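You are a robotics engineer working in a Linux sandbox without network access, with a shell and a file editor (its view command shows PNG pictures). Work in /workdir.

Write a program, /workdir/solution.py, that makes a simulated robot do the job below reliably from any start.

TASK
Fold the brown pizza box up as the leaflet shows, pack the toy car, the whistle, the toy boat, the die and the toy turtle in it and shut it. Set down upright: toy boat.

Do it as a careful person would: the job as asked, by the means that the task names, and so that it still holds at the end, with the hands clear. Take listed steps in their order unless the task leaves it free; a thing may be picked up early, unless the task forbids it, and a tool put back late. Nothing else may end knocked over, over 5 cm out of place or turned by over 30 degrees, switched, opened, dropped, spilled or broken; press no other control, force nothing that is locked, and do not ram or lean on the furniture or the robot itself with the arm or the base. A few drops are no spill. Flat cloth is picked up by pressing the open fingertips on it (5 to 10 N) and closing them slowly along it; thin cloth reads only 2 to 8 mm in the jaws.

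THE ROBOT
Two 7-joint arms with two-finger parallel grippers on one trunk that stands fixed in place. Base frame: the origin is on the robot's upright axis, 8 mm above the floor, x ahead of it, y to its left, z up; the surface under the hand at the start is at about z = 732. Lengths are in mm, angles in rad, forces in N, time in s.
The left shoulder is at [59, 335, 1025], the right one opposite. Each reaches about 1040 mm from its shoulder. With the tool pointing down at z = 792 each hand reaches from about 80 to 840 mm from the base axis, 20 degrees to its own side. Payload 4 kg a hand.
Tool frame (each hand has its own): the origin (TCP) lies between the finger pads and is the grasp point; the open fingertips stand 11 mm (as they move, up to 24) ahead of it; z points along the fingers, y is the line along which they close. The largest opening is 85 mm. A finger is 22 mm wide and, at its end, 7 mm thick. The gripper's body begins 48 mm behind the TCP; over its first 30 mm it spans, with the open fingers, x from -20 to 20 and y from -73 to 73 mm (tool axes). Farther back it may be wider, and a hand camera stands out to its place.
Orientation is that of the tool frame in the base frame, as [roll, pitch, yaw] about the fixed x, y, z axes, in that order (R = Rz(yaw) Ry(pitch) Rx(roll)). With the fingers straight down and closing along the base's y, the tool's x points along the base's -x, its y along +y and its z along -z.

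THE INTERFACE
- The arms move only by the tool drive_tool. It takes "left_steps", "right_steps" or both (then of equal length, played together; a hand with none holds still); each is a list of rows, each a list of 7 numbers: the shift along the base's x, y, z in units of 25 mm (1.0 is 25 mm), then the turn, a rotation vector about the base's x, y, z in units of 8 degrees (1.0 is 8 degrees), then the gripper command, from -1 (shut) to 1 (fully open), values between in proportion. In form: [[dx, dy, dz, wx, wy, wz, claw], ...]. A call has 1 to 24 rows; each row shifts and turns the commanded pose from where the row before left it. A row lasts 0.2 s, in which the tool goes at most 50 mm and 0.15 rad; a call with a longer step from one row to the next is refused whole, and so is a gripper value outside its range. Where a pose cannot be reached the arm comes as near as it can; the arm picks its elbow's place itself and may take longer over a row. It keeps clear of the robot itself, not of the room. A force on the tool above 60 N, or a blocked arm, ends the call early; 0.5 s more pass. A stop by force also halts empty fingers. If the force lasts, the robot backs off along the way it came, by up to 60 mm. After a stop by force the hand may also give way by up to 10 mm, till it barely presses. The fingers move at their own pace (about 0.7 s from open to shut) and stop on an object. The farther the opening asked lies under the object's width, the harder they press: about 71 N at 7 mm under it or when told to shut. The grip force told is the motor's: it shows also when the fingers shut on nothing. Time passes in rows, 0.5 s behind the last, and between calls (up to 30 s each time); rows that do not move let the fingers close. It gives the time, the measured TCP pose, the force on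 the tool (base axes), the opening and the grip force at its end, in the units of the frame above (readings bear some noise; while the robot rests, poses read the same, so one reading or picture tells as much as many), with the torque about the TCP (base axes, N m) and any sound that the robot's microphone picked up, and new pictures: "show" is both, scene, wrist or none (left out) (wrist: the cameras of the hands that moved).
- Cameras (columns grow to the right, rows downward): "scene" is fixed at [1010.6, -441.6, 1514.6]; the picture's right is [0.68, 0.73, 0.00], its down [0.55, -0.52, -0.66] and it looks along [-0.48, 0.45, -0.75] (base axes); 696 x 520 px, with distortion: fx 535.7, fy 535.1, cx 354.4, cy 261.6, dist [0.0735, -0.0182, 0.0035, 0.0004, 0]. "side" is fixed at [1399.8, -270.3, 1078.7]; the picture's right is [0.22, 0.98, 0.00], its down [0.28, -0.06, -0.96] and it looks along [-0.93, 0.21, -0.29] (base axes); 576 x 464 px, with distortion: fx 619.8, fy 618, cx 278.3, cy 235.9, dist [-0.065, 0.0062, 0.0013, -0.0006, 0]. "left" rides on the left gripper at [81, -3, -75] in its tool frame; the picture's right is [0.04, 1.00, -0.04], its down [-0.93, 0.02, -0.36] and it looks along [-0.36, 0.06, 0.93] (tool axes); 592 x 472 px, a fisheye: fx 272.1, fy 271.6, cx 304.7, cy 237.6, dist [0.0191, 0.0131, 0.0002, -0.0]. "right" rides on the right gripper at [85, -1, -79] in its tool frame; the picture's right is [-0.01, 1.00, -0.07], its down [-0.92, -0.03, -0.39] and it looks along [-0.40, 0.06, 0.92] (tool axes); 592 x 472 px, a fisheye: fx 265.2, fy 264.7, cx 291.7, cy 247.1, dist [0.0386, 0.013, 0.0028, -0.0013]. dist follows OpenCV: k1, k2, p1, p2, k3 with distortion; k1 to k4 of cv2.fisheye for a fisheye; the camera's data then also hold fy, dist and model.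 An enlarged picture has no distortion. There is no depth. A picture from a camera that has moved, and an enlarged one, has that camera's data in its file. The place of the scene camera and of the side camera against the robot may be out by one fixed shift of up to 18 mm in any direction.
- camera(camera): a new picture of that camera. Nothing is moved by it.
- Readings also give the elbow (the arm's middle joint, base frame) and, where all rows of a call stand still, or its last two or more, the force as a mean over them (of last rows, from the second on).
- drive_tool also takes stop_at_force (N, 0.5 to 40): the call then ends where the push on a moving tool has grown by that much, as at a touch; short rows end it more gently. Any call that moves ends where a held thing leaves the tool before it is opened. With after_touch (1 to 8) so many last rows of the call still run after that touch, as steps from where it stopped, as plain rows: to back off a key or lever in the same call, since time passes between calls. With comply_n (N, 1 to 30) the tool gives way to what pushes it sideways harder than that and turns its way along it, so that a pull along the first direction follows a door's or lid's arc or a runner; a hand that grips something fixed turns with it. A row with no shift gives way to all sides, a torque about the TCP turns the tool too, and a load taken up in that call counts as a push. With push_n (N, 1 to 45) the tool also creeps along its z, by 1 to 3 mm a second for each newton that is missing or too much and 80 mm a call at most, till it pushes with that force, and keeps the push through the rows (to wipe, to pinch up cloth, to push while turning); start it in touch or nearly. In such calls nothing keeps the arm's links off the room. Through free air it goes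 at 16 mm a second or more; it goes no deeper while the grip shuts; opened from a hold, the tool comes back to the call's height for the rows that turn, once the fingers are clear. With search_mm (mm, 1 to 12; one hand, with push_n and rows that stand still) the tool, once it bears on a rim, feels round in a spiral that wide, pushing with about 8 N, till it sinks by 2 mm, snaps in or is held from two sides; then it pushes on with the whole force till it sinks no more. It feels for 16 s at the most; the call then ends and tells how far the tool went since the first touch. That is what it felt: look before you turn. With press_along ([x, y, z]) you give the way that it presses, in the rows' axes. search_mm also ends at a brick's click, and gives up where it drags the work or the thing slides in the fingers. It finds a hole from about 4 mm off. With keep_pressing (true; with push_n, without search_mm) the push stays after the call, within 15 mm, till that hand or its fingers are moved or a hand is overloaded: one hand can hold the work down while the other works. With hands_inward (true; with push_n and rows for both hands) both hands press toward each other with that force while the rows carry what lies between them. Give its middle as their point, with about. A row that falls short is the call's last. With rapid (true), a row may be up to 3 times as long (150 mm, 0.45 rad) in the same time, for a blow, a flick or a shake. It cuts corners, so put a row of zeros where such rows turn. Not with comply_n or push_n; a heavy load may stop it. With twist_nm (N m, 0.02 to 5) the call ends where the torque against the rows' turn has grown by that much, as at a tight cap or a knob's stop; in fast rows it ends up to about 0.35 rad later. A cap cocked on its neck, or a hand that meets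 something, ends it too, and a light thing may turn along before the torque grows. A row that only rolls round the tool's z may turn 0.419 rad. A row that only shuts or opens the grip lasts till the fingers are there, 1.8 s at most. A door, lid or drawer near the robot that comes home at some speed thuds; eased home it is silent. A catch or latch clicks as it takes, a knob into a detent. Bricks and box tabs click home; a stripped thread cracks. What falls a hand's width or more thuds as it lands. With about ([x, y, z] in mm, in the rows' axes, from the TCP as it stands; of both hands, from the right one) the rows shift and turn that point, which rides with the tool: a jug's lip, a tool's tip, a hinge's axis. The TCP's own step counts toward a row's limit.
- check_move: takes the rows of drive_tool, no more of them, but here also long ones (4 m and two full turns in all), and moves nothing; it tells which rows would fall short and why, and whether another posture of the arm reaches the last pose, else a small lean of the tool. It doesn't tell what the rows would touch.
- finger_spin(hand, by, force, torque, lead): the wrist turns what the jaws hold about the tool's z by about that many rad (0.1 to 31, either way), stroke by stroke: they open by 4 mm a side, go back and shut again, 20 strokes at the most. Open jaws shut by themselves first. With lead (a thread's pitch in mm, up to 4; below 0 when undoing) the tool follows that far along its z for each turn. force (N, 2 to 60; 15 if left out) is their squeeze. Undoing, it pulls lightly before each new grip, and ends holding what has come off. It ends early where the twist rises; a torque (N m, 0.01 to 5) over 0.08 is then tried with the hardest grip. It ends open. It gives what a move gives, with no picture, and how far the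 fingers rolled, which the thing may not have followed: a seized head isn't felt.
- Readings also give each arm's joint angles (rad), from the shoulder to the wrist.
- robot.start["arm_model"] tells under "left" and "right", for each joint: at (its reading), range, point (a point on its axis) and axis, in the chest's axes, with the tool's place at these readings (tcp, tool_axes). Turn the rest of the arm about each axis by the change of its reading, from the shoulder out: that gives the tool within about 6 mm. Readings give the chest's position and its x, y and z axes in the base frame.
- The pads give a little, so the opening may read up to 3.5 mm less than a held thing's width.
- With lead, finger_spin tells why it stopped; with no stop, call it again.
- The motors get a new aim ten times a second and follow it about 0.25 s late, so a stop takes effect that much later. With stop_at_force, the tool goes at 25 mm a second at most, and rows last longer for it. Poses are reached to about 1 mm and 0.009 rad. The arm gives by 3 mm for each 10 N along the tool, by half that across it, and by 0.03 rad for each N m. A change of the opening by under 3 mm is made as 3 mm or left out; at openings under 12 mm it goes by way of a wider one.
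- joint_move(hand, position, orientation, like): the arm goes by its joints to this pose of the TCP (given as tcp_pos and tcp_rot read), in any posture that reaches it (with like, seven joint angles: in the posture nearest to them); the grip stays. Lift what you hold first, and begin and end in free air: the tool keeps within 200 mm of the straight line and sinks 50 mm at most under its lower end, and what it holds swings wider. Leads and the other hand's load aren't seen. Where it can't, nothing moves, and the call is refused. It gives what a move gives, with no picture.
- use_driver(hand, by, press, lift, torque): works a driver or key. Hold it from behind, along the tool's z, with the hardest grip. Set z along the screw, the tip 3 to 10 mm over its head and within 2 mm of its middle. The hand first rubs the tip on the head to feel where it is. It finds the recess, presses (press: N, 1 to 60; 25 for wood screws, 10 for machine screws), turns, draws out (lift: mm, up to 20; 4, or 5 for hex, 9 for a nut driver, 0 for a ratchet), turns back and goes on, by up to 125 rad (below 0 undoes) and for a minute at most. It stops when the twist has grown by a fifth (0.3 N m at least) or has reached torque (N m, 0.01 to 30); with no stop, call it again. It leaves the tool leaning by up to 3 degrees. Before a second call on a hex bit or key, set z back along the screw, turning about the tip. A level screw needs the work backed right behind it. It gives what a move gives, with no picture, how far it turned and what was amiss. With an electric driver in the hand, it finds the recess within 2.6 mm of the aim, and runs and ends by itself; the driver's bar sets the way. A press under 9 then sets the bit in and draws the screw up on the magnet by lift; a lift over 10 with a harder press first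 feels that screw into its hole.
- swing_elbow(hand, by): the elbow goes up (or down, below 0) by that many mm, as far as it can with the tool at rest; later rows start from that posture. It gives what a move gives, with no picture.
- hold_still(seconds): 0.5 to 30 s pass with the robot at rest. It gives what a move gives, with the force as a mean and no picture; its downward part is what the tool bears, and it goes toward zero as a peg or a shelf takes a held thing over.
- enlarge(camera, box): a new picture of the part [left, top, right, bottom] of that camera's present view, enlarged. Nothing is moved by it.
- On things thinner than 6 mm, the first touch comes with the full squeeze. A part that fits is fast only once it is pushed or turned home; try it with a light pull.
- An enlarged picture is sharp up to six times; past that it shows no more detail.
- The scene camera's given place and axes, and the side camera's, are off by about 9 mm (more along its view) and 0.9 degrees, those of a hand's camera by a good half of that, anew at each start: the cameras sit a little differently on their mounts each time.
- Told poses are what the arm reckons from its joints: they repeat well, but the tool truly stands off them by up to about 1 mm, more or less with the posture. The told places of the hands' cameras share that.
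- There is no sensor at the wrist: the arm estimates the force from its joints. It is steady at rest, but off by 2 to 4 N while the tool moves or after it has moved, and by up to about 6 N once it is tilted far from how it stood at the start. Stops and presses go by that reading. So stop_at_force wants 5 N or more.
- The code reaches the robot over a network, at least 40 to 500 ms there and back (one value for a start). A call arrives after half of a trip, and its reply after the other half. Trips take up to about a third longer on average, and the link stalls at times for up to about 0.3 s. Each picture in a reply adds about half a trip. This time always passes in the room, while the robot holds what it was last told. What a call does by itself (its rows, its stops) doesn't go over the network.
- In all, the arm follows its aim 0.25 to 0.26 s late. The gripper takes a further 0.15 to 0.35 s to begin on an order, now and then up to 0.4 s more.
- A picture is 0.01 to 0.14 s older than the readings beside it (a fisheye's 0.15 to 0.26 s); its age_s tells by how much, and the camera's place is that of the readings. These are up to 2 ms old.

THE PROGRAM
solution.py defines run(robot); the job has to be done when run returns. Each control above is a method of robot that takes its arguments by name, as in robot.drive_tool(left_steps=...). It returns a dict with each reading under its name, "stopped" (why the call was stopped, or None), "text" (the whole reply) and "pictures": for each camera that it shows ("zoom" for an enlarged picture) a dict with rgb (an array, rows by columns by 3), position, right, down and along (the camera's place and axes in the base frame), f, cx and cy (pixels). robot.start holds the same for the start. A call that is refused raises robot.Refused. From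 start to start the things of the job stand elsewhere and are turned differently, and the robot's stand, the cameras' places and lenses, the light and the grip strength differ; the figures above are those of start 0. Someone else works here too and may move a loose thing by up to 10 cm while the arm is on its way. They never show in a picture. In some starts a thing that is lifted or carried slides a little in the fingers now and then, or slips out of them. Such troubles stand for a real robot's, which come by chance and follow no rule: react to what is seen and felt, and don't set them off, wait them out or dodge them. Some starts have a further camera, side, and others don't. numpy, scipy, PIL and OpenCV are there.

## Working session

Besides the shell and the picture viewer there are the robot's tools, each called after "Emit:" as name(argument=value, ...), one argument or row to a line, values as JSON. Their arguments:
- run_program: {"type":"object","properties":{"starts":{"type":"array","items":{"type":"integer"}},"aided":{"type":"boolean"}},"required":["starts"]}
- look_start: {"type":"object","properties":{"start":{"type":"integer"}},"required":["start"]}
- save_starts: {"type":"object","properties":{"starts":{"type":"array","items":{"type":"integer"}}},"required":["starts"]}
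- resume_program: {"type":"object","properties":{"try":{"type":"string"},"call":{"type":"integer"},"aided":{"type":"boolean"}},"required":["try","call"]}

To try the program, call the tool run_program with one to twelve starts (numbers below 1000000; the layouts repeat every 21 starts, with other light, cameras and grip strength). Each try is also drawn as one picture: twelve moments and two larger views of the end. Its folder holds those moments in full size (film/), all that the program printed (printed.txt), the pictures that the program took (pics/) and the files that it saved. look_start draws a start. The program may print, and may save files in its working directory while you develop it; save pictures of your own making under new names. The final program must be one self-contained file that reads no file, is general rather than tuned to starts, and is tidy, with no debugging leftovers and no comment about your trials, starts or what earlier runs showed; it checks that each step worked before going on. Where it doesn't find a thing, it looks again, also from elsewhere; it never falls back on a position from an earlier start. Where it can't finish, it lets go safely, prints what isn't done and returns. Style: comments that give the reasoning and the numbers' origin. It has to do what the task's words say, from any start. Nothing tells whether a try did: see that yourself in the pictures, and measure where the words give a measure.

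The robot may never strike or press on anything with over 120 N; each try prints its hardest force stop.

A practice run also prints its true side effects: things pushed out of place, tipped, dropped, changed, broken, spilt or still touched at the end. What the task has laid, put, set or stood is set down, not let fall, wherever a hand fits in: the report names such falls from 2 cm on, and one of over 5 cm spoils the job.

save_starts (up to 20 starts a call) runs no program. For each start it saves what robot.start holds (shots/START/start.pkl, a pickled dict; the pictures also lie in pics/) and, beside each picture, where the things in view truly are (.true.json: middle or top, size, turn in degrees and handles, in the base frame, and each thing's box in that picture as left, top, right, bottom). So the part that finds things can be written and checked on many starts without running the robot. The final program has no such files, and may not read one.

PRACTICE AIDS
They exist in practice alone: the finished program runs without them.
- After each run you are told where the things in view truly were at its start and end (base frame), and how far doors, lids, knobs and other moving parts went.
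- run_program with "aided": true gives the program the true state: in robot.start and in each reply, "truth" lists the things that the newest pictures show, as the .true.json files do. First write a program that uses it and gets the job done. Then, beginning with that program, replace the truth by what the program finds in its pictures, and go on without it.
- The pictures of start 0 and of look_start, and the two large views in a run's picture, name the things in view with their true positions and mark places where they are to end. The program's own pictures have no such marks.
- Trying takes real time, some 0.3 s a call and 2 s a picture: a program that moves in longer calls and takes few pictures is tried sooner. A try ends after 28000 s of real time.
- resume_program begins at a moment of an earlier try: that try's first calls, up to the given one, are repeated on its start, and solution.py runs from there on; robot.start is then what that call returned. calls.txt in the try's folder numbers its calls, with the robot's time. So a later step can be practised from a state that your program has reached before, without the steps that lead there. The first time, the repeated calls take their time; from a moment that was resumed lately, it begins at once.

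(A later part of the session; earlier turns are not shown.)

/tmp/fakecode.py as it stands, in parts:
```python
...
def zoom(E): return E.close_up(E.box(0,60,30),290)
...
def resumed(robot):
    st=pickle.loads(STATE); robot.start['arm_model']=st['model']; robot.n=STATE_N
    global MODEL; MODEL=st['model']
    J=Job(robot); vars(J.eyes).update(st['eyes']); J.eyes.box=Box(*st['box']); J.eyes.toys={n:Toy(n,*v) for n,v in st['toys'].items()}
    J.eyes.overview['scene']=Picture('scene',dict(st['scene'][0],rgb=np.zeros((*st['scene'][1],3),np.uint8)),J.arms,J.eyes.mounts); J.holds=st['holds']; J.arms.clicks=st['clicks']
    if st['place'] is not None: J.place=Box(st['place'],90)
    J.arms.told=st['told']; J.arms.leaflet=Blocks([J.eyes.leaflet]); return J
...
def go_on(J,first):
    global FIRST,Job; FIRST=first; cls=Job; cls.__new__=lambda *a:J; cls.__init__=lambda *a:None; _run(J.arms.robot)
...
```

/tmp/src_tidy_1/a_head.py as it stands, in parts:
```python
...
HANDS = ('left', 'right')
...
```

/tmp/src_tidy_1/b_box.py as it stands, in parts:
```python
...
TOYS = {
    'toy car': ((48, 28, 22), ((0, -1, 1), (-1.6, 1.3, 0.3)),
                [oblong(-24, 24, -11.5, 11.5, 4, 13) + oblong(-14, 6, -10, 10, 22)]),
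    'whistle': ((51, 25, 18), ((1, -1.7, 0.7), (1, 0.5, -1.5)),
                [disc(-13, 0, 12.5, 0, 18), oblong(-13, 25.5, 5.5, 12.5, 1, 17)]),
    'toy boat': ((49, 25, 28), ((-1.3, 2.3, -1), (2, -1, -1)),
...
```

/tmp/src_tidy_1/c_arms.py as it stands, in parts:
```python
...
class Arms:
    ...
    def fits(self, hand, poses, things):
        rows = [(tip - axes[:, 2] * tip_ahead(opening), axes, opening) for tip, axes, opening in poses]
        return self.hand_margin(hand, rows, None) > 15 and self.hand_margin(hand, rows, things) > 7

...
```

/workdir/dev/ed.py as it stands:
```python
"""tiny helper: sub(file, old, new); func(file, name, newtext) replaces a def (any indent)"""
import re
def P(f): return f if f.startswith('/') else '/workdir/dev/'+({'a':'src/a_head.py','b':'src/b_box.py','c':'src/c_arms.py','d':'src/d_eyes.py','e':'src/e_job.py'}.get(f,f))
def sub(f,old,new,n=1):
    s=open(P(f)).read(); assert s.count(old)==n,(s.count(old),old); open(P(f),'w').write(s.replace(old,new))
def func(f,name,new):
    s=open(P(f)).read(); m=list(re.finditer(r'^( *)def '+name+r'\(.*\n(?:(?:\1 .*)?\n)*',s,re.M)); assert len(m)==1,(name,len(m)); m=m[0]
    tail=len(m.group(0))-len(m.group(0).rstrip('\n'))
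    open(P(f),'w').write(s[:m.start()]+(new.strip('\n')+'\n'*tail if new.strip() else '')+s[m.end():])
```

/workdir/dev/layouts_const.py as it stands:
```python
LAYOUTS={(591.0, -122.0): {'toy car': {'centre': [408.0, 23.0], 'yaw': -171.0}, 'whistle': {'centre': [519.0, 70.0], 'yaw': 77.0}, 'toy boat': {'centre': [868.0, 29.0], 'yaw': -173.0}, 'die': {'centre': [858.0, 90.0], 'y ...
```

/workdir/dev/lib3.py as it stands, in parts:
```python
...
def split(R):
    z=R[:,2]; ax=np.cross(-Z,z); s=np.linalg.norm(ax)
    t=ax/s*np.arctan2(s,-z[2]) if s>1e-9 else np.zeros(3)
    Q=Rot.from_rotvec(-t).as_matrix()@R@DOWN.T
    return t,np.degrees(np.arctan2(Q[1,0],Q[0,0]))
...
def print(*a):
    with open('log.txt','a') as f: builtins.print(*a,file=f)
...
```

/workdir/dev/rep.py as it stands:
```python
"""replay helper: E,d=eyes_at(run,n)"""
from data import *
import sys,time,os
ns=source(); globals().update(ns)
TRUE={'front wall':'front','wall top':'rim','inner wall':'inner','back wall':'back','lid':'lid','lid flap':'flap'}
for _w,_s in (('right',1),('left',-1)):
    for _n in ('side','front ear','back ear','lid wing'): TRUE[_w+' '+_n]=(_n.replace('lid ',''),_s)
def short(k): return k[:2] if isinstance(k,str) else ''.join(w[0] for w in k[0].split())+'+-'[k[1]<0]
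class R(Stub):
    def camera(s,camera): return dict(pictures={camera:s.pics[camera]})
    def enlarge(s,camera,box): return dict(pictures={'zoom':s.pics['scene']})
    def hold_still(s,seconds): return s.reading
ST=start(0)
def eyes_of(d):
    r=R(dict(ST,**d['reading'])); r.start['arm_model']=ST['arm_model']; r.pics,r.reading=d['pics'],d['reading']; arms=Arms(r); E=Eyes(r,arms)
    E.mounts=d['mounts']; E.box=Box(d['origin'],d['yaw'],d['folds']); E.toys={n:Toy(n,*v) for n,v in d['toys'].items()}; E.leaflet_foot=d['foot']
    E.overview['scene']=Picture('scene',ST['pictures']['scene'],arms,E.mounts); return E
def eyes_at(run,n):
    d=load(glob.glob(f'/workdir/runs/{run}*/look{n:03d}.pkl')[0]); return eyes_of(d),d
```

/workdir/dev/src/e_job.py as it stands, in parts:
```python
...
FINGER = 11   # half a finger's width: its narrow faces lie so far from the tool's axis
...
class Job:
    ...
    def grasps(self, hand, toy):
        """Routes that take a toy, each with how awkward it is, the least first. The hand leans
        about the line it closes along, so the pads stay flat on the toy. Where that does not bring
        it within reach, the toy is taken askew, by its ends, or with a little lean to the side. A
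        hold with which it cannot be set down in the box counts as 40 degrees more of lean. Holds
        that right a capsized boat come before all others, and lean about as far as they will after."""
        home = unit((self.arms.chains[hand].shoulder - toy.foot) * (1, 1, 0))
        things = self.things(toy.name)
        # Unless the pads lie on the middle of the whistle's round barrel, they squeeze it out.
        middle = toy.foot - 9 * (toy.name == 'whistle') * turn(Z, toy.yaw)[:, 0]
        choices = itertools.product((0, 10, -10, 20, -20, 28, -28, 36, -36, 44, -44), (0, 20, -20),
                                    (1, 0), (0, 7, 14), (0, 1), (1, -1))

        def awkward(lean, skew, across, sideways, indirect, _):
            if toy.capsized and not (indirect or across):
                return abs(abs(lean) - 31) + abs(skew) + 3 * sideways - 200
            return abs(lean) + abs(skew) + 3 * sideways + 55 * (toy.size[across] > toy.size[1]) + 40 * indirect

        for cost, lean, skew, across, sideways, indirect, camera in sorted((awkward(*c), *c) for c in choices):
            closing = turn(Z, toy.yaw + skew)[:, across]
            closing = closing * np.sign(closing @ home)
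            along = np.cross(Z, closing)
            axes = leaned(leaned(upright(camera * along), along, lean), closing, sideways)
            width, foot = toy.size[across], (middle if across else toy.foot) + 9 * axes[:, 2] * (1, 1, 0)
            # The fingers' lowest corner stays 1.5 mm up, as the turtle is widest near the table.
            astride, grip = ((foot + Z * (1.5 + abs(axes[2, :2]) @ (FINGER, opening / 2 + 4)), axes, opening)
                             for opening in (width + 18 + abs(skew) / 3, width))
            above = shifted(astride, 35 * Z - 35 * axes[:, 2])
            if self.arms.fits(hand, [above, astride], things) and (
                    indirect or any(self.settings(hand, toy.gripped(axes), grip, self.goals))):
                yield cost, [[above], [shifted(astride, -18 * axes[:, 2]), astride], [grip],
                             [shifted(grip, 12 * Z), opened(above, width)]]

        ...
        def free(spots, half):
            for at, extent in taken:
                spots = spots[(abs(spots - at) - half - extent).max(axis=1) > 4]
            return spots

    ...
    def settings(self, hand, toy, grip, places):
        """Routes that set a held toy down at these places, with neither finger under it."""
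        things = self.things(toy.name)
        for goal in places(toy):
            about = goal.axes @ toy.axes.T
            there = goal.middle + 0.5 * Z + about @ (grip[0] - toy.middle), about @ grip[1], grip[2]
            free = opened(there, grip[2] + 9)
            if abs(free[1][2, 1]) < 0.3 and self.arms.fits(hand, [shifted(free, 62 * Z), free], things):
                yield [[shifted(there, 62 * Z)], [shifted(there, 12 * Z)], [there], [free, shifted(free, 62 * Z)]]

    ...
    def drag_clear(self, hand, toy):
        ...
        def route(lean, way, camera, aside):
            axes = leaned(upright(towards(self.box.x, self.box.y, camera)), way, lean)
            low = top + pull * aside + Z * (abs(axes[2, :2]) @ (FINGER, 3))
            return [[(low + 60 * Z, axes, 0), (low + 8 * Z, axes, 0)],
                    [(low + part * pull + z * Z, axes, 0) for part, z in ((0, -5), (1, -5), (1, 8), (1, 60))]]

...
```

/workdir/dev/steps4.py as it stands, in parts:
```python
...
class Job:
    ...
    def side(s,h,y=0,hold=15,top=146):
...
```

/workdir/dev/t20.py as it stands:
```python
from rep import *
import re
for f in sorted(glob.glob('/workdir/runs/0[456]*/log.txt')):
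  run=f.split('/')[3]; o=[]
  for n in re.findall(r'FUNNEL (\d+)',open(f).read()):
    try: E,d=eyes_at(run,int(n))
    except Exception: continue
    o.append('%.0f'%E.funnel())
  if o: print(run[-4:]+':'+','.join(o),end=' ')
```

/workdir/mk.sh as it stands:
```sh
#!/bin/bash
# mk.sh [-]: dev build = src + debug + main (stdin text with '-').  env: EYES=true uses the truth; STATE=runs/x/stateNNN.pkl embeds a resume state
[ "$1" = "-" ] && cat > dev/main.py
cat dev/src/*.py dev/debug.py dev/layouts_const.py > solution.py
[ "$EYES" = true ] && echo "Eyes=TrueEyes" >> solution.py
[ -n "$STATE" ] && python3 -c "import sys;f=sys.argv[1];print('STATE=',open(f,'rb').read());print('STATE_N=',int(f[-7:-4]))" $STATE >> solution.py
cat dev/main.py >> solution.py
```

Emit:
run_program(
  starts=[5250],
  aided=true,
)

```text
start 5250: the program ran to its end; ended at 1138 s after 685 calls; force stops 1, the hardest at 60 N; side effects: none; picture: runs/076_start5250/film.png
truly, at the start (base frame, mm): brown pizza box middle [591.0, -122.0, 734.0], turned -78.0 degrees; toy car middle [408.0, 23.0, 744.0], turned -171.0 degrees; brown pizza box inside top [593.0, -121.0, 735.0], turned -78.0 degrees; whistle middle [519.0, 70.0, 741.0], turned 77.0 degrees; toy boat middle [868.0, 29.0, 747.0], turned -173.0 degrees; die middle [858.0, 90.0, 744.0], turned -82.0 degrees; toy turtle middle [662.0, 74.0, 742.0], turned 25.0 degrees; box leaflet middle [669.0, 223.0, 865.0], turned -2.0 degrees; brown pizza box front wall middle [491.0, -142.0, 734.0], turned to -0.0 degrees (shut 90.0, open 0.0); brown pizza box wall top middle [468.0, -147.0, 734.0], turned to 0.0 degrees (shut 90.0, open 0.0); brown pizza box right front ear middle [510.0, -242.0, 734.0],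 turned to -0.0 degrees (shut 90.0, open 0.0); brown pizza box inner wall middle [445.0, -152.0, 734.0], turned to 0.0 degrees (shut 90.0, open 0.0); brown pizza box right side middle [612.0, -222.0, 734.0], turned to 0.0 degrees (shut 90.0, open 0.0); brown pizza box left front ear middle [469.0, -43.0, 734.0], turned to -0.0 degrees (shut 90.0, open 0.0); brown pizza box left side middle [571.0, -22.0, 734.0], turned to 0.0 degrees (shut 90.0, open 0.0); brown pizza box back wall middle [692.0, -101.0, 734.0], turned to -0.0 degrees (shut 90.0, open 0.0)
truly, at the end (base frame, mm): brown pizza box middle [582.0, -130.0, 734.0], turned 90.0 degrees; toy car middle [545.0, -90.0, 747.0], turned 180.0 degrees; brown pizza box inside top [581.0, -130.0, 735.0], turned 90.0 degrees; whistle middle [614.0, -89.0, 744.0], turned -1.0 degrees; toy boat middle [538.0, -169.0, 750.0], turned 90.0 degrees; die middle [869.0, 108.0, 744.0], turned -88.0 degrees; toy turtle middle [615.0, -171.0, 745.0], turned -3.0 degrees; brown pizza box left lid wing middle [420.0, -203.0, 825.0], turned to 101.5 degrees (shut 90.0, open 0.0); brown pizza box lid flap middle [359.0, -129.0, 877.0], turned to 62.7 degrees (shut 90.0, open 0.0); brown pizza box left back ear middle [504.0, -188.0, 754.0], turned to 90.3 degrees (shut 90.0, open 0.0); brown pizza box left side middle [582.0, -212.0, 754.0], turned to 89.8 degrees (shut 90.0, open 0.0); box leaflet middle [669.0, 224.0, 865.0], turned -2.0 degrees; brown pizza box right lid wing middle [421.0, -52.0, 825.0], turned to 90.3 degrees (shut 90.0, open 0.0); brown pizza box lid middle [412.0, -129.0, 811.0], turned to 0.0 degrees (shut 90.0, open 0.0); folded orange t-shirt middle [537.0, 466.0, 763.0], turned 89.0 degrees; brown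 pizza box back wall middle [485.0, -129.0, 747.0], turned to 41.2 degrees (shut 90.0, open 0.0)
truly, parts that move: brown pizza box front wall turns from 90 (shut) to 0 (open) degrees: -0 at the start, -0 to 90.8 on the way, 89.3 at the end; brown pizza box wall top turns from 90 (shut) to 0 (open) degrees: 0 at the start, 0 to 94.5 on the way, 87.1 at the end; brown pizza box right front ear turns from 90 (shut) to 0 (open) degrees: -0 at the start, -27.9 to 151.8 on the way, 89.5 at the end; brown pizza box inner wall turns from 90 (shut) to 0 (open) degrees: 0 at the start, 0 to 108.4 on the way, 91.9 at the end; brown pizza box right side turns from 90 (shut) to 0 (open) degrees: 0 at the start, 0 to 146.2 on the way, 89.7 at the end; brown pizza box left front ear turns from 90 (shut) to 0 (open) degrees: -0 at the start, -19.6 to 150.9 on the way, 89.5 at the end; brown pizza box left side turns from 90 (shut) to 0 (open) degrees: 0 at the start, 0 to 142.9 on the way, 89.8 at the end; brown pizza box back wall turns from 90 (shut) to 0 (open) degrees: -0 at the start, -1.4 to 41.7 on the way, 41.2 at the end
Stopped, as the right hand has no clear way. Not done: getting every toy into the box; shutting the lid
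```

```bash
cd /workdir; grep -n "stopped" -B2 -A2 runs/076_start5250/log.txt | cut -c1-190 | head -30; echo ...; n=$(grep -n "TOYS.*  die\[8" runs/076_start5250/log.txt | head -1 | cut -d: -f1); sed -n "$n,+42p" runs/076_start5250/log.txt | sed -E 's/box\[.*//; s/oF \[[^]]*\] //; s/ +/ /g' | cut -c1-170; ls runs/076_start5250/state4*.pkl | tr '\n' ' ' | sed 's/runs.076_start5250.//g'
```

```text
14-  [17] hover<survey r [-0.1  0.6 26.4] err [-0.1  0.6  0.4] F [-0.4 -1.4 -0.4] oF [ 0. -2. -1.] g 0.0 box[591, -122, 734] -78 t0 
15-   plan hover<survey right score 20 rank 1 rows 5 swing 0 cpu 0.0
16:   ! stopped in row 9 (right hand): the force on the tool changed by as much as was asked; the commanded pose now lies on the row's line, as far along as the tool got
17-  [18] survey<find_work r [ 0.2  1.  -0.5] err [0. 0. 0.] F [-0.2 -1.   1.5] oF [ 0. -2. -1.] g 0.0 box[591, -122, 734] -78 t0 
18-  [19] draw_back<survey r [ 0.5 -0.1 69.5] err [ 0.1 -1.1  0. ] F [-0.3 -0.1 -0.7] oF [ 1. -2. -1.] g 0.0 box[591, -122, 734] -78 t0 
--
493-   plan drag_clear<take_toy right score 12 rank 7 rows 19 swing 0 cpu 0.4
494-  [678] drag_clear<take_toy r [ 233.7 -293.5   34.2] err [ 0.2 -2.4 -3.1] F [-1.  -1.1 -0.3] oF [ 0.  0. -0.] g 0.0 box[582, -130, 734] 90 t0 fr=89 ri=87 in=92 s+=90 fe+=90 w+=90 fe-=90
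495:   ! stopped in row 7 (right hand): the force on the tool passed its limit at 60 N (the readings are from after the stop); the commanded pose is now the measured one
496-  [680] drag_clear<take_toy r [ 222.7 -298.2   28.9] err [ 0.1 -0.1 -0.2] F [-1.4  2.6  2.5] oF [-0.  0. -0.] g 9.7 box[582, -130, 734] 90 t0 fr=89 ri=87 in=92 s+=90 fe+=90 w+=90 fe-=90
497-RETRY pack_toy ('die',) the right hand has no clear way pack_toy:2026 > take_toy:2006
...
TOYS 389 714s cpu0 die[857. 92.] 8 err[-1. 2.] 0 t0 s0.91 
 [390] hover<park l [360.3 184. 319.6] err [ 1.1 -0.5 -0.4] F [1.5 2.5 0.3] g 0.0 
 plan hover<park left score 20 rank 1 rows 1 swing 0 cpu 0.0
 plan grasp die right inf score 20 cpu 0
 plan FAILED take_toy<pack_toy right the right hand has no clear way
 [392] drag_clear<take_toy r [ 222.5 -276.6 87.8] err [ 0.3 -3.2 -1.5] F [-0.9 1.7 -1. ] g 0.0 
 plan drag_clear<take_toy right score 18 rank 1 rows 27 swing 0 cpu 0.2
 [394] drag_clear<take_toy r [ 222.5 -276.6 36.1] err [ 0.3 -3.2 -1.2] F [-1.6 -0.5 -0.2] g 0.0 
 [396] drag_clear<take_toy r [ 200.6 -276.5 88.9] err [ 0.4 -3. -0.4] F [-0.8 1.1 -1.7] g 0.0 
RETRY pack_toy ('die',) the right hand has no clear way pack_toy:2026 > take_toy:2006
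 [398] hover<park l [359.9 183.3 319.5] err [ 0.7 -1.2 -0.5] F [ 1.3 2.8 -0.2] g 0.0 
 plan hover<park left score 20 rank 1 rows 1 swing 0 cpu 0.0
 [400] hover<park r [-330.8 128.5 249.1] err [-0.2 -2.7 -0.9] F [ 0.5 -0.1 -0.7] g 0.0 
 plan hover<park right score 20 rank 1 rows 25 swing 0 cpu 0.1
LOOK 404 741s cpu1 [ 582.9 -129.2 732.1] 89.7 ag[61.] err[0.9 0.8] -0.3 ba=41/41 
TOYS 408 744s cpu0 die[859. 90.] 8 err[-1. 2.] 2 t0 s0.90 
 packed die [233.8 295.8]
TOYS 412 747s cpu0 die[859. 90.] 8 err[-1. 2.] 2 t0 s0.89 
 [413] hover<park l [359.4 184. 319.7] err [ 0.4 -0.8 -0.3] F [ 0.8 1.5 -0.5] g 0.0 
 plan hover<park left score 20 rank 1 rows 1 swing 0 cpu 0.0
 plan grasp die right inf score 20 cpu 0
 plan FAILED take_toy<pack_toy right the right hand has no clear way
 [415] drag_clear<take_toy r [ 220.1 -278.2 88.1] err [-0.1 -2.9 -1.2] F [-0.1 1.5 -1.6] g 0.0 
 plan drag_clear<take_toy right score 20 rank 1 rows 25 swing 0 cpu 0.1
 [417] drag_clear<take_toy r [ 220.2 -278.1 37. ] err [ 0. -2.9 -0.2] F [ 0.1 -1.1 0.9] g 0.0 
 [419] drag_clear<take_toy r [ 198.7 -278.3 87.4] err [ 0.5 -3. -1.9] F [ 0. -0.8 -0.7] g 0.0 
RETRY pack_toy ('die',) the right hand has no clear way pack_toy:2026 > take_toy:2006
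 [421] hover<park l [359.6 184. 319.7] err [ 0.6 -0.8 -0.3] F [0.8 1.4 0.3] g 0.0 
 plan hover<park left score 20 rank 1 rows 1 swing 0 cpu 0.0
 [423] hover<park r [-330.7 128.2 249. ] err [-0. -3. -1.] F [-0.9 -1.9 1.1] g 0.0 
 plan hover<park right score 20 rank 1 rows 25 swing 0 cpu 0.1
LOOK 427 773s cpu1 [ 582.9 -129.1 732.1] 89.7 ag[60.] err[0.9 0.9] -0.3 ba=41/41 
TOYS 431 776s cpu0 die[859. 91.] 8 err[-1. 2.] 0 t0 s0.90 
 packed die [234.7 295.8]
TOYS 435 779s cpu0 die[859. 91.] 8 err[-1. 2.] 0 t0 s0.90 
 [436] hover<park l [359.6 184. 319.7] err [ 0.6 -0.8 -0.3] F [ 0.5 1.4 -0.1] g 0.0 
 plan hover<park left score 20 rank 1 rows 1 swing 0 cpu 0.0
 plan grasp die right inf score 20 cpu 0
 plan FAILED take_toy<pack_toy right the right hand has no clear way
 [438] drag_clear<take_toy r [ 221.7 -278.7 88.2] err [ 0.6 -3.5 -1.1] F [-0.6 -1.4 -0.6] g 0.0 
 plan drag_clear<take_toy right score 20 rank 1 rows 25 swing 0 cpu 0.1
 [440] drag_clear<take_toy r [ 221. -278.2 35.3] err [-0.1 -3. -2. ] F [-0.3 0.5 -0.3] g 0.0 
 [442] drag_clear<take_toy r [ 199.5 -278.8 87.9] err [ 0.3 -3.5 -1.3] F [-0.1 -0.4 -1.9] g 0.0 
state404.pkl state408.pkl state412.pkl state427.pkl state431.pkl state435.pkl state450.pkl state454.pkl state458.pkl state473.pkl state477.pkl state481.pkl state496.pkl 
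```

```bash
cd /workdir && sed -n '/^class Job/,/def survey/p' dev/src/e_job.py
```

```text
class Job:
    def __init__(self, robot):
        self.arms = Arms(robot)
        self.eyes = Eyes(robot, self.arms)
        self.holds = {}   # for a hand that holds something: how, and the pose in which it took hold
        self.place = None   # where the box stands for the work on its lid
        self.pressed_home, self.again = False, False
        # What a step is tried again after. The last two come of a picture with nothing to fit to.
        self.troubles = Failed, robot.Refused, cv2.error, np.linalg.LinAlgError

    @property
    def box(self):
        return self.eyes.box

    def own_side(self, hand):
        """The sign of the box's x on this hand's side, and the way out there."""
        side = 1 if (self.box.x[1] > 0) == (hand == 'left') else -1
        return side, side * self.box.x

    def near(self):
        """The way along the box that leads towards the robot."""
        return -self.box.y * np.sign(self.box.y[0])

    def things(self, but=None):
        """What a hand keeps clear of. The table counts as 6 mm lower and the box's base not at
        all, since the fingers have to come near them."""
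        table = self.box(0, 0, -56), np.eye(3), vec(2000, 2000, 50)
        toys = [toy.block() for name, toy in self.eyes.toys.items() if name != but]
        return Blocks([table] + self.box.blocks()[1:] + toys)

    def start(self, hand, route, *choices, crowded=False):
        """Go to the start of the best route among all combinations of the choices. Crowded means
        that the left arm will come over the box's middle while this one stays."""
        routes = itertools.starmap(route, itertools.product(*choices))
        self.arms.left_needs = self.box.origin[1] - 180 if crowded else None
        return self.arms.prepare(hand, routes, self.things())

    def approach(self, go, *how, **more):
        """Go to a box that no hand holds, and go anew if it has been moved meanwhile."""
        for _ in range(4):
            was, legs = self.box, go(*how, **more)
            self.eyes.look()
            if was.shift_to(self.box) < 5:
                return legs
        raise Failed('the box does not stay where it is')

    def hover(self, hand, tip, cameras):
        """Wait at a place with the fingers shut and down, or leaned as far as the reach wants."""
        home = unit((self.arms.chains[hand].shoulder - tip) * (1, 1, 0))
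        self.start(hand, lambda lean, camera: [[(tip, leaned(upright(camera), home, lean), 0)]],
                   (0, 12, 24, 36, 48), cameras)

    def stand_aside(self, hand):
        side, out = self.own_side(hand)
        self.hover(hand, self.box(side * 165, 0, 130) + 40 * self.near(), [out])

    def park(self, hand, farther=0):
        """Leave the table to the other hand. The left one waits above the leaflet's top."""
        if hand == 'left':
            tip, cameras = vec(400, self.box.origin[1] + 360 + farther, self.box.origin[2] + 320), [Y, X]
        else:
            tip, cameras = vec(450, self.box.origin[1] - 330, self.box.origin[2] + 250), [-Y, X]
        self.hover(hand, tip, cameras)
        if self.arms.unwind(hand):
            self.hover(hand, tip, cameras)

    def draw_back(self, hand, opening=None):
        """Open the fingers if asked, then draw them straight back, or as straight as the reach allows."""
        if opening:
            self.arms.grip(hand, opening)
        tcp, axes, _ = self.arms.told[hand]
        wrist = tcp - (WRIST + 70) * axes[:, 2] - self.arms.chains[hand].shoulder
        self.arms.shift(hand, -70 * axes[:, 2] - unit(wrist) * max(0, np.linalg.norm(wrist) - 728), step=20)

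    def let_go(self, hand):
        """End a hold. A press is undone the way it was made, or the pads drag the box along. What
        has been lifted is first set down, as level and as low as it was taken."""
        if hand not in self.holds:
            return
        (how, taken), (tip, axes, opening) = self.holds.pop(hand), self.arms.pose(hand)
        if 'press' in how:
            self.arms.follow(hand, [taken, shifted(taken, 5 * Z)], step=12)
            return self.draw_back(hand)
        if tip[2] > taken[0][2] + 3 and self.arms.opening(hand) > 1:
            level = turn(Z, tilt_and_yaw(axes)[1] - tilt_and_yaw(taken[1])[1]) @ taken[1]
            self.arms.follow(hand, [(vec(*tip[:2], taken[0][2]), level, opening)], 5, carrying=True, stop_at_force=12)
        self.draw_back(hand, self.arms.opening(hand) + 12)

    def pinch(self, hand, thinnest, thickest, what, pose=None):
        """Shut the fingers and see that something of the right thickness is between them. The pose
        is where they are to end on a thick thing."""
        self.arms.follow(hand, [pose or opened(self.arms.pose(hand), 0)] * 2, carrying=True)
        if not thinnest < self.arms.opening(hand) < thickest:
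            raise Failed(f'the {hand} hand did not get hold of {what}')

    def clear_hands(self):
        """Get both hands out of whatever they were at, the one that holds the box last. If an arm
        has met something, that may have been the leaflet."""
        arms = self.arms
        if not arms.leaflet:
            return
        for hand in sorted(HANDS, key=lambda either: either in self.holds):
            if hand in self.holds:
                self.let_go(hand)
            elif self.things().distance(arms.tip(hand)[None])[0] < 45:
                pinching = arms.opening(hand) > arms.pose(hand)[2] + 1
                self.draw_back(hand, min(85, arms.opening(hand) + 16) if pinching else None)
        for hand in sorted(HANDS, key=lambda either: -arms.tip(either)[2]):
            try:
                self.park(hand)
            except NoWay:   # it stands too near something for any way to count as clear
                arms.shift(hand, 30 * Z + 60 * unit(arms.chains[hand].shoulder - arms.tip(hand)), stop_at_force=15)
                self.park(hand)
        if arms.knocked:
            self.eyes.check_leaflet()
            arms.knocked = False

    def repeat(self, done, step, *how):
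        """Do a step till it is seen to be done. After a miss the hands get out of the way, which
        also gives a second look from elsewhere before the step is tried again."""
        for self.again in [False] + 5 * [True]:
            try:
                if self.again:
                    self.clear_hands()
                    if done():
                        return
                step(*how)
                if done():
                    return
                raise Failed('it did not come out right')
            except self.troubles as trouble:
                why = str(trouble)
                log('RETRY', step.__name__, how, why, trace(trouble))  #DEV
        raise Failed(why)

    def fold(self, name, usual, least, step, *how):
        """Repeat a step till a crease, left alone, rests at the least angle or more. After two
        looks and a second go, the 5 degrees by which the measure may be off are let pass."""
        limits = itertools.chain([least, least], itertools.repeat(least - 5))

        def done():
            self.eyes.look({name: usual})
            return self.box.folds[name] >= next(limits)

        self.repeat(done, step, *how)

    # --- Finding the work ---------------------------------------------------------------

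    def survey(self):
```

```bash
cd /workdir && head -c 300 dev/layouts_const.py; echo; python3 - <<'E'
s=open('/workdir/dev/t20.py').read()
s=s.replace("class R:","for k,L in LAYOUTS.items(): L['brown pizza box']=dict(centre=k,yaw=90)\nclass R:")
open('/workdir/dev/t20.py','w').write(s)
E
time python3 dev/t20.py lay 2>&1 | tail -20; time python3 dev/t20.py rnd 2>&1 | tail
```

```text
LAYOUTS={(591.0, -122.0): {'toy car': {'centre': [408.0, 23.0], 'yaw': -171.0}, 'whistle': {'centre': [519.0, 70.0], 'yaw': 77.0}, 'toy boat': {'centre': [868.0, 29.0], 'yaw': -173.0}, 'die': {'centre': [858.0, 90.0], 'yaw': -82.0}, 'toy turtle': {'centre': [662.0, 74.0], 'yaw': 25.0}, 'box leaflet'
(591.0, -122.0) die [858.0, 90.0] [np.int64(146), np.int64(118), np.int64(118), np.int64(118), inf, inf]
(548.0, -139.0) die [863.0, 49.0] [np.int64(76), np.int64(76), np.int64(76), np.int64(76), np.int64(76), np.int64(76)]
(637.0, -212.0) whistle [531.0, -14.0] [np.int64(55), np.int64(55), np.int64(41), np.int64(41), np.int64(75), np.int64(75)]
(637.0, -212.0) die [758.0, -35.0] [np.int64(71), np.int64(60), np.int64(60), np.int64(60), np.int64(68), np.int64(60)]
(614.0, -146.0) whistle [870.0, -20.0] [np.int64(91), np.int64(85), np.int64(85), np.int64(85), np.int64(85), np.int64(77)]
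(614.0, -146.0) die [930.0, 40.0] [np.int64(84), np.int64(84), np.int64(84), np.int64(84), np.int64(84), np.int64(84)]
(568.0, -135.0) toy boat [854.0, 75.0] [np.int64(56), np.int64(83), np.int64(69), np.int64(83), np.int64(82), np.int64(82)]
(543.0, -174.0) die [924.0, -46.0] [np.int64(104), np.int64(104), np.int64(104), np.int64(104), np.int64(104), np.int64(104)]
(644.0, -97.0) toy turtle [874.0, 83.0] [np.int64(64), np.int64(44), np.int64(64), np.int64(64), np.int64(64), np.int64(64)]
Traceback (most recent call last):
  File "/workdir/dev/t20.py", line 42, in <module>
    t=Toy(n,vec(*L[n]['centre']),L[n]['yaw']); p=(t.foot-l['centre'])@A
  File "<string>", line 214, in __init__
ValueError: operands could not be broadcast together with shapes (2,) (3,) 
480 ['0/27', '0/44', '0/75']
700 ['0/11', '0/13', '0/41']
800 ['1/8', '0/10', '0/23']
870 ['2/9', '1/17', '1/22']
real	0m27.589s
user	0m53.140s
sys	0m0.088s

real	0m16.187s
user	0m31.539s
sys	0m0.065s
```

```bash
cd /workdir && sed -i "s/t=Toy(n,vec(\*L\[n\]\['centre'\]),L\[n\]\['yaw'\]); p=(t.foot-l\['centre'\])@A/t=Toy(n,vec(*L[n]['centre'][:2],0),L[n]['yaw']); p=(t.foot-vec(*l['centre'][:2],0))@A/" dev/t20.py && cd dev && python3 - <<'E'
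from ed import *
sub('e','''                                    (1, 0), (0, 7, 14), (0, 1), (1, -1))

        def awkward(lean, skew, across, sideways, indirect, _):
            if toy.capsized and not (indirect or across):
                return abs(abs(lean) - 31) + abs(skew) + 3 * sideways - 200
            return abs(lean) + abs(skew) + 3 * sideways + 55 * (toy.size[across] > toy.size[1]) + 40 * indirect

        for cost, lean, skew, across, sideways, indirect, camera in sorted((awkward(*c), *c) for c in choices):
''','''                                    (1, 0), (0, 7, 14), (18, 9), (0, 1), (1, -1))

        def awkward(lean, skew, across, sideways, spare, indirect, _):
            cost = abs(skew) + 3 * sideways + 6 * (18 - spare)
            if toy.capsized and not (indirect or across):
                return cost + abs(abs(lean) - 31) - 250
            return cost + abs(lean) + 55 * (toy.size[across] > toy.size[1]) + 40 * indirect

        for cost, lean, skew, across, sideways, spare, indirect, camera in sorted((awkward(*c), *c) for c in choices):
''')
sub('e','width + 18 + abs(skew) / 3','width + spare + abs(skew) / 3')
E
cd ..; python3 dev/t20.py lay 2>&1 | sed 's/np.int64//g' | tail -20;  python3 dev/t20.py rnd 2>&1 | tail
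```

```text
(591.0, -122.0) die [858.0, 90.0] [(146), (118), (118), (118), inf, (172)]
(548.0, -139.0) die [863.0, 49.0] [(76), (76), (76), (76), (76), (76)]
(637.0, -212.0) whistle [531.0, -14.0] [(55), (55), (41), (41), (75), (75)]
(637.0, -212.0) die [758.0, -35.0] [(71), (60), (60), (60), (68), (60)]
(614.0, -146.0) whistle [870.0, -20.0] [(91), (85), (85), (85), (85), (77)]
(614.0, -146.0) die [930.0, 40.0] [(84), (84), (84), (84), (84), (84)]
(568.0, -135.0) toy boat [854.0, 75.0] [(56), (83), (69), (83), (82), (82)]
(543.0, -174.0) die [924.0, -46.0] [(104), (104), (104), (104), (104), (104)]
(644.0, -97.0) toy turtle [874.0, 83.0] [(64), (44), (64), (64), (64), (64)]
[(13, 531), (13, 642), (14, 858), (16, 668), (19, 758), (20, 450), (20, 717), (21, 631), (21, 646), (21, 664), (22, 500), (22, 515), (22, 711), (23, 601), (23, 826), (24, 597), (25, 445), (25, 598), (25, 692), (27, 662), (28, 459), (29, 490), (29, 740), (31, 353), (32, 454)] 65
480 ['0/27', '0/44', '0/75']
700 ['0/11', '0/13', '0/41']
800 ['1/8', '0/10', '0/23']
870 ['1/9', '1/17', '0/22']
```

```bash
cd /workdir/dev && python3 - <<'E'
from ed import *
sub('e','(0, 7, 14), (18, 9)','(0, 7, 14, 21, 28), (18,)')
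sub('e','''            if self.arms.fits(hand, [above, astride], things) and (
''','''            if width * abs(axes[2, 1]) < 13 and self.arms.fits(hand, [above, astride], things) and (
''')
sub('e','abs(free[1][2, 1]) < 0.3','abs(free[1][2, 1]) < 0.5')
E
cd ..; python3 dev/t20.py lay 2>&1 | sed 's/np.int64//g' | head -1;  python3 dev/t20.py rnd 2>&1 | tail; cat > /tmp/t21.py <<'E'
import sys; sys.argv=['x']; __name__='m'
exec(open('/workdir/dev/t20.py').read())
L=LAYOUTS[(591.,-122.)]
for s in range(6):
    J,l=setup(L,np.random.default_rng(s))
    for n in list(TOYS)[:3]: del J.eyes.toys[n]
    for h in HANDS:
        g=J.grasps(h,J.eyes.toys['die']); r=next(g,None)
        if r: print(s,h,{k:int(g.gi_frame.f_locals[k]) for k in 'cost lean skew across sideways spare indirect camera'.split()})
E
python3 /tmp/t21.py
```

```text
(591.0, -122.0) die [858.0, 90.0] [(124), (118), (118), (118), (124), (124)]
480 ['0/27', '0/44', '0/75']
700 ['0/11', '0/13', '0/41']
800 ['0/8', '0/10', '0/23']
870 ['0/9', '0/17', '0/22']
0 left {'cost': 124, 'lean': 0, 'skew': 0, 'across': 1, 'sideways': 28, 'spare': 18, 'indirect': 1, 'camera': 1}
0 right {'cost': 146, 'lean': 44, 'skew': -20, 'across': 1, 'sideways': 14, 'spare': 18, 'indirect': 1, 'camera': -1}
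1 left {'cost': 124, 'lean': 0, 'skew': 0, 'across': 1, 'sideways': 28, 'spare': 18, 'indirect': 1, 'camera': 1}
1 right {'cost': 118, 'lean': -36, 'skew': 0, 'across': 0, 'sideways': 14, 'spare': 18, 'indirect': 1, 'camera': -1}
2 left {'cost': 124, 'lean': 0, 'skew': 0, 'across': 1, 'sideways': 28, 'spare': 18, 'indirect': 1, 'camera': 1}
2 right {'cost': 118, 'lean': -36, 'skew': 0, 'across': 0, 'sideways': 14, 'spare': 18, 'indirect': 1, 'camera': -1}
3 left {'cost': 124, 'lean': 0, 'skew': 0, 'across': 1, 'sideways': 28, 'spare': 18, 'indirect': 1, 'camera': 1}
3 right {'cost': 118, 'lean': -36, 'skew': 0, 'across': 0, 'sideways': 14, 'spare': 18, 'indirect': 1, 'camera': -1}
4 left {'cost': 124, 'lean': 0, 'skew': 0, 'across': 1, 'sideways': 28, 'spare': 18, 'indirect': 1, 'camera': 1}
4 right {'cost': 160, 'lean': -36, 'skew': 0, 'across': 0, 'sideways': 28, 'spare': 18, 'indirect': 1, 'camera': -1}
5 left {'cost': 124, 'lean': 0, 'skew': 0, 'across': 1, 'sideways': 28, 'spare': 18, 'indirect': 1, 'camera': 1}
5 right {'cost': 139, 'lean': -36, 'skew': 0, 'across': 0, 'sideways': 21, 'spare': 18, 'indirect': 1, 'camera': -1}
```

```bash
cd /workdir/dev && python3 - <<'E'
from ed import *
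sub('e','''(1, 0), (0, 7, 14, 21, 28), (18,), (0, 1), (1, -1))

        def awkward(lean, skew, across, sideways, spare, indirect, _):
            cost = abs(skew) + 3 * sideways + 6 * (18 - spare)
            if toy.capsized and not (indirect or across):
                return cost + abs(abs(lean) - 31) - 250
            return cost + abs(lean) + 55 * (toy.size[across] > toy.size[1]) + 40 * indirect

        for cost, lean, skew, across, sideways, spare, indirect, camera in sorted((awkward(*c), *c) for c in choices):
''','''(1, 0), (0, 7, 14, 21, 28), (0, 1), (1, -1))

        def awkward(lean, skew, across, sideways, indirect, _):
            if toy.capsized and not (indirect or across):
                return abs(abs(lean) - 31) + abs(skew) + 3 * sideways - 200
            return abs(lean) + abs(skew) + 3 * sideways + 55 * (toy.size[across] > toy.size[1]) + 40 * indirect

        for cost, lean, skew, across, sideways, indirect, camera in sorted((awkward(*c), *c) for c in choices):
''')
sub('e','width + spare + abs(skew) / 3','width + 18 + abs(skew) / 3')
sub('e','''        it within reach, the toy is taken askew, by its ends, or with a little lean to the side. A
        hold with which it cannot be set down in the box counts as 40 degrees more of lean. Holds
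        that right a capsized boat come before all others, and lean about as far as they will after."""''',
'''        it within reach, the toy is taken askew, by its ends, or with a lean to the side, as long as
        that lifts one finger by less than 13 mm: the lowest toy is 18 high. A hold with which it
        cannot be set down in the box counts as 40 degrees more of lean. Holds that right a capsized
        boat come before all others, and lean about as far as they will after."""''')
sub('e','''            low = top + pull * aside + Z * (abs(axes[2, :2]) @ (FINGER, 3))
''','''            # The fingers' lowest corner goes on the toy's middle: on its edge, it would squeeze it away.
            low = top + pull * aside + axes[:, :2] @ (np.sign(axes[2, :2].round(1)) * (FINGER, 3))
''')
E
cd ..; ls runs/076_start5250/state38*; STATE=runs/076_start5250/state389.pkl ./mk.sh - <<'E'
SNAP=('take_toy','pack_toy')
def main(robot): go_on(resumed(robot),8)
E
grep -n "FIRST" dev/src/*.py
```

```text
runs/076_start5250/state381.pkl
runs/076_start5250/state389.pkl
dev/src/e_job.py:1076:        if number < FIRST: continue  #DEV
```

Emit:
resume_program(
  try="076_start5250",
  call=389,
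  aided=true,
)

```text
start 5250: the program ran to its end; ended at 954 s after 139 calls; force stops 0; side effects: none; picture: runs/077_start5250/film.png
truly, at the start (base frame, mm): brown pizza box middle [591.0, -122.0, 734.0], turned -78.0 degrees; toy car middle [408.0, 23.0, 744.0], turned -171.0 degrees; brown pizza box inside top [593.0, -121.0, 735.0], turned -78.0 degrees; whistle middle [519.0, 70.0, 741.0], turned 77.0 degrees; toy boat middle [868.0, 29.0, 747.0], turned -173.0 degrees; die middle [858.0, 90.0, 744.0], turned -82.0 degrees; toy turtle middle [662.0, 74.0, 742.0], turned 25.0 degrees; box leaflet middle [669.0, 223.0, 865.0], turned -2.0 degrees; brown pizza box front wall middle [491.0, -142.0, 734.0], turned to -0.0 degrees (shut 90.0, open 0.0); brown pizza box wall top middle [468.0, -147.0, 734.0], turned to 0.0 degrees (shut 90.0, open 0.0); brown pizza box right front ear middle [510.0, -242.0, 734.0], turned to -0.0 degrees (shut 90.0, open 0.0); brown pizza box inner wall middle [445.0, -152.0, 734.0], turned to 0.0 degrees (shut 90.0, open 0.0); brown pizza box right side middle [612.0, -222.0, 734.0], turned to 0.0 degrees (shut 90.0, open 0.0); brown pizza box left front ear middle [469.0, -43.0, 734.0], turned to -0.0 degrees (shut 90.0, open 0.0); brown pizza box left side middle [571.0, -22.0, 734.0], turned to 0.0 degrees (shut 90.0, open 0.0); brown pizza box back wall middle [692.0, -101.0, 734.0], turned to -0.0 degrees (shut 90.0, open 0.0)
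truly, at the end (base frame, mm): brown pizza box middle [589.0, -130.0, 734.0], turned 90.0 degrees; toy car middle [551.0, -90.0, 747.0], turned -180.0 degrees; brown pizza box inside top [588.0, -130.0, 735.0], turned 90.0 degrees; whistle middle [621.0, -89.0, 744.0], turned -1.0 degrees; toy boat middle [545.0, -169.0, 750.0], turned 90.0 degrees; die middle [587.0, -126.0, 747.0], turned -90.0 degrees; toy turtle middle [626.0, -168.0, 745.0], turned -178.0 degrees; brown pizza box left back ear middle [511.0, -188.0, 754.0], turned to 89.3 degrees (shut 90.0, open 0.0); box leaflet middle [669.0, 223.0, 865.0], turned -2.0 degrees; brown pizza box left side middle [589.0, -212.0, 754.0], turned to 89.7 degrees (shut 90.0, open 0.0); brown pizza box left lid wing middle [584.0, -204.0, 757.0], turned to 101.0 degrees (shut 90.0, open 0.0); folded orange t-shirt middle [537.0, 466.0, 763.0], turned 89.0 degrees; brown pizza box back wall middle [507.0, -130.0, 754.0], turned to 87.1 degrees (shut 90.0, open 0.0); brown pizza box lid middle [582.0, -130.0, 772.0], turned to 94.9 degrees (shut 90.0, open 0.0); folded orange t-shirt middle [527.0, 462.0, 742.0], turned 87.0 degrees; brown pizza box left front ear middle [668.0, -186.0, 754.0], turned to 89.5 degrees (shut 90.0, open 0.0)
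truly, parts that move: brown pizza box front wall turns from 90 (shut) to 0 (open) degrees: -0 at the start, -0 to 90.8 on the way, 89.3 at the end; brown pizza box wall top turns from 90 (shut) to 0 (open) degrees: 0 at the start, 0 to 94.5 on the way, 86.5 at the end; brown pizza box right front ear turns from 90 (shut) to 0 (open) degrees: -0 at the start, -27.9 to 151.8 on the way, 89.5 at the end; brown pizza box inner wall turns from 90 (shut) to 0 (open) degrees: 0 at the start, 0 to 108.4 on the way, 92.5 at the end; brown pizza box right side turns from 90 (shut) to 0 (open) degrees: 0 at the start, 0 to 146.2 on the way, 89.7 at the end; brown pizza box left front ear turns from 90 (shut) to 0 (open) degrees: -0 at the start, -19.6 to 150.9 on the way, 89.5 at the end; brown pizza box left side turns from 90 (shut) to 0 (open) degrees: 0 at the start, 0 to 142.9 on the way, 89.7 at the end; brown pizza box back wall turns from 90 (shut) to 0 (open) degrees: -0 at the start, -1.4 to 90 on the way, 87.1 at the end
```

```bash
cd /workdir; head -50 runs/077_start5250/log.txt | grep -v "hover<park" | sed -E 's/box\[.*//; s/oF \[[^]]*\] //; s/ +/ /g' | cut -c1-150; python3 - <<'E'
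import cv2,numpy as np,glob
fs=sorted(glob.glob('runs/077_start5250/pics/*zoom.png'))
fs=[f for f in fs if int(f.split('/')[-1][:3])>0]
print(len(fs),fs[0],fs[-1])
E
```

```text
TOYS 393 716s cpu0 die[857. 92.] 8 err[-1. 2.] 0 t0 s0.89 
 plan grasp die left 84 score 20 cpu 0
 [395] take_toy<pack_toy l [ 221.2 -262.1 78.8] err [ 0.8 -0.7 -0.4] F [ 1. -0.1 0.5] g 42.0 
 plan take_toy<pack_toy left score 15 rank 4 rows 23 swing 0 cpu 0.3
TOYS 400 729s cpu0 die[858. 92.] 8 err[0. 2.] 0 t0 s0.89 
 [401] take_toy<pack_toy l [ 223.8 -278.4 13. ] err [ 1. -0.7 -0.2] F [0.7 1.9 1.8] g 42.0 
 [403] pinch<take_toy l [ 223.8 -277.9 9.3] err [ 1. -0.2 0.3] F [0.5 0.3 1.7] g 29.6 
 [405] take_toy<pack_toy l [ 221. -262.2 79.9] err [ 0.5 -0.8 0.8] F [-0.1 0.7 0.3] g 29.6 
 [407] carry<pack_toy l [ 6. 1.5 74.7] err [ 1.1 -0.9 -0.1] F [1.6 0.8 0.1] g 29.6 
 plan carry<pack_toy left score 15 rank 4 rows 11 swing 0 cpu 0.1
LOOK 412 745s cpu1 [ 582.5 -129.4 732.1] 89.8 ag[53.] err[0.5 0.6] -0.2 ba=40/41 
 [413] pack_toy<pack l [ 5.7 0.9 24. ] err [ 0.8 -1.2 -0.8] F [ 0.9 -0.6 -0.4] g 29.6 
 [415] pack_toy<pack l [ 5.6 1.2 12.8] err [ 0.8 -0.9 -0. ] F [0.2 0.8 0.8] g 29.6 
 [417] pack_toy<pack l [ 5.7 0.8 13.3] err [ 0.9 -1.3 0.4] F [0.4 0.9 2.7] g 38.0 
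 [419] pack_toy<pack l [ 5.1 2.1 75.9] err [ 0.3 -0. 1.1] F [1.5 2.1 1.6] g 38.4 
LOOK 424 756s cpu1 [ 582.3 -129.3 732.1] 89.8 ag[55.] err[0.3 0.7] -0.2 ba=40/41 
TOYS 428 758s cpu0 die[ 582. -124.] 0 err[2. 2.] 0 t0 s0.84 
 packed die [17. 18.3]
TOYS 432 761s cpu0 rtle[662. 75.] 24 err[0. 1.] -1 t0 s0.85 
 plan grasp rtle right 10 score 20 cpu 0
 [435] take_toy<pack_toy r [201.7 -77.1 71.7] err [-0.5 -2. -1.2] F [-0.5 0.6 1.3] g 48.5 
 plan take_toy<pack_toy right score 17 rank 2 rows 39 swing 0 cpu 0.1
TOYS 440 781s cpu1 rtle[662. 75.] 24 err[0. 1.] -1 t0 s0.84 
 [441] take_toy<pack_toy r [203.5 -83.3 2.3] err [-1.1 -2.6 -1.1] F [-1.4 0.9 0.4] g 48.5 
 [443] pinch<take_toy r [203.4 -82.7 3. ] err [-1.2 -2. -0.4] F [-0.9 0.2 -0.5] g 28.3 
 [445] take_toy<pack_toy r [201. -76.9 71.6] err [-1.1 -1.8 -1.3] F [-0.4 -0.8 -0.2] g 28.3 
 [448] carry<pack_toy r [-38.2 -32.7 68. ] err [-1.2 -3.5 -0.5] F [-1.2 0.4 1.1] g 28.3 
 plan carry<pack_toy right score 13 rank 6 rows 29 swing 0 cpu 0.2
LOOK 453 800s cpu2 [ 582.9 -129.4 732.1] 89.7 ag[52. 47.] err[0.9 0.6] -0.3 ba=42/41 
 [454] pack_toy<pack r [-38.4 -32. 17.9] err [-1.5 -3.4 -0.6] F [0.2 0.2 1.8] g 28.3 
 [456] pack_toy<pack r [-38.3 -32.3 5.9] err [-1.4 -3.7 -0.6] F [-0.3 -0.5 1.2] g 28.3 
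 [458] pack_toy<pack r [-38.3 -32.2 5.8] err [-1.4 -3.6 -0.7] F [-0.6 -0. 1.5] g 37.6 
 [460] pack_toy<pack r [-38.7 -32.2 68.2] err [-1.8 -3.6 -0.3] F [ 0.4 -0.2 -0.9] g 37.6 
LOOK 465 812s cpu1 [ 583.1 -129.4 732.1] 89.8 ag[52.] err[1.1 0.6] -0.2 ba=42/41 
TOYS 469 814s cpu1 rtle[ 622. -167.] 180 err[3. 1.] -2 t0 s0.81 
 packed toy turtle [52.9 68.5]
 [471] hover<look_down r [ 43.4 -3.7 229.6] err [-1.6 -3.9 -0.4] F [-0.7 0.3 -0.1] g 0.0 
 plan hover<look_down right score 20 rank 1 rows 12 swing 0 cpu 0.0
LOOK 475 822s cpu1 [ 583.1 -129.4 732.1] 89.7 ag[62.] err[1.1 0.6] -0.3 ba=41 
TOYS 479 825s cpu2 car[546. -88.] 176 err[1. 2.] -4 t0 stle[614. -88.] 0 err[0. 1.] 1 t0 boat[ 538. -167.] 88 err[-0. 2.] -2 t0 die[ 580. -125.] 88 er
 packed toy car [56.4 55.3]
 packed whistle [54. 63.5]
 packed toy boat [63.1 51.6]
 packed die [16.3 16.6]
35 runs/077_start5250/pics/438_zoom.png runs/077_start5250/pics/578_zoom.png
```

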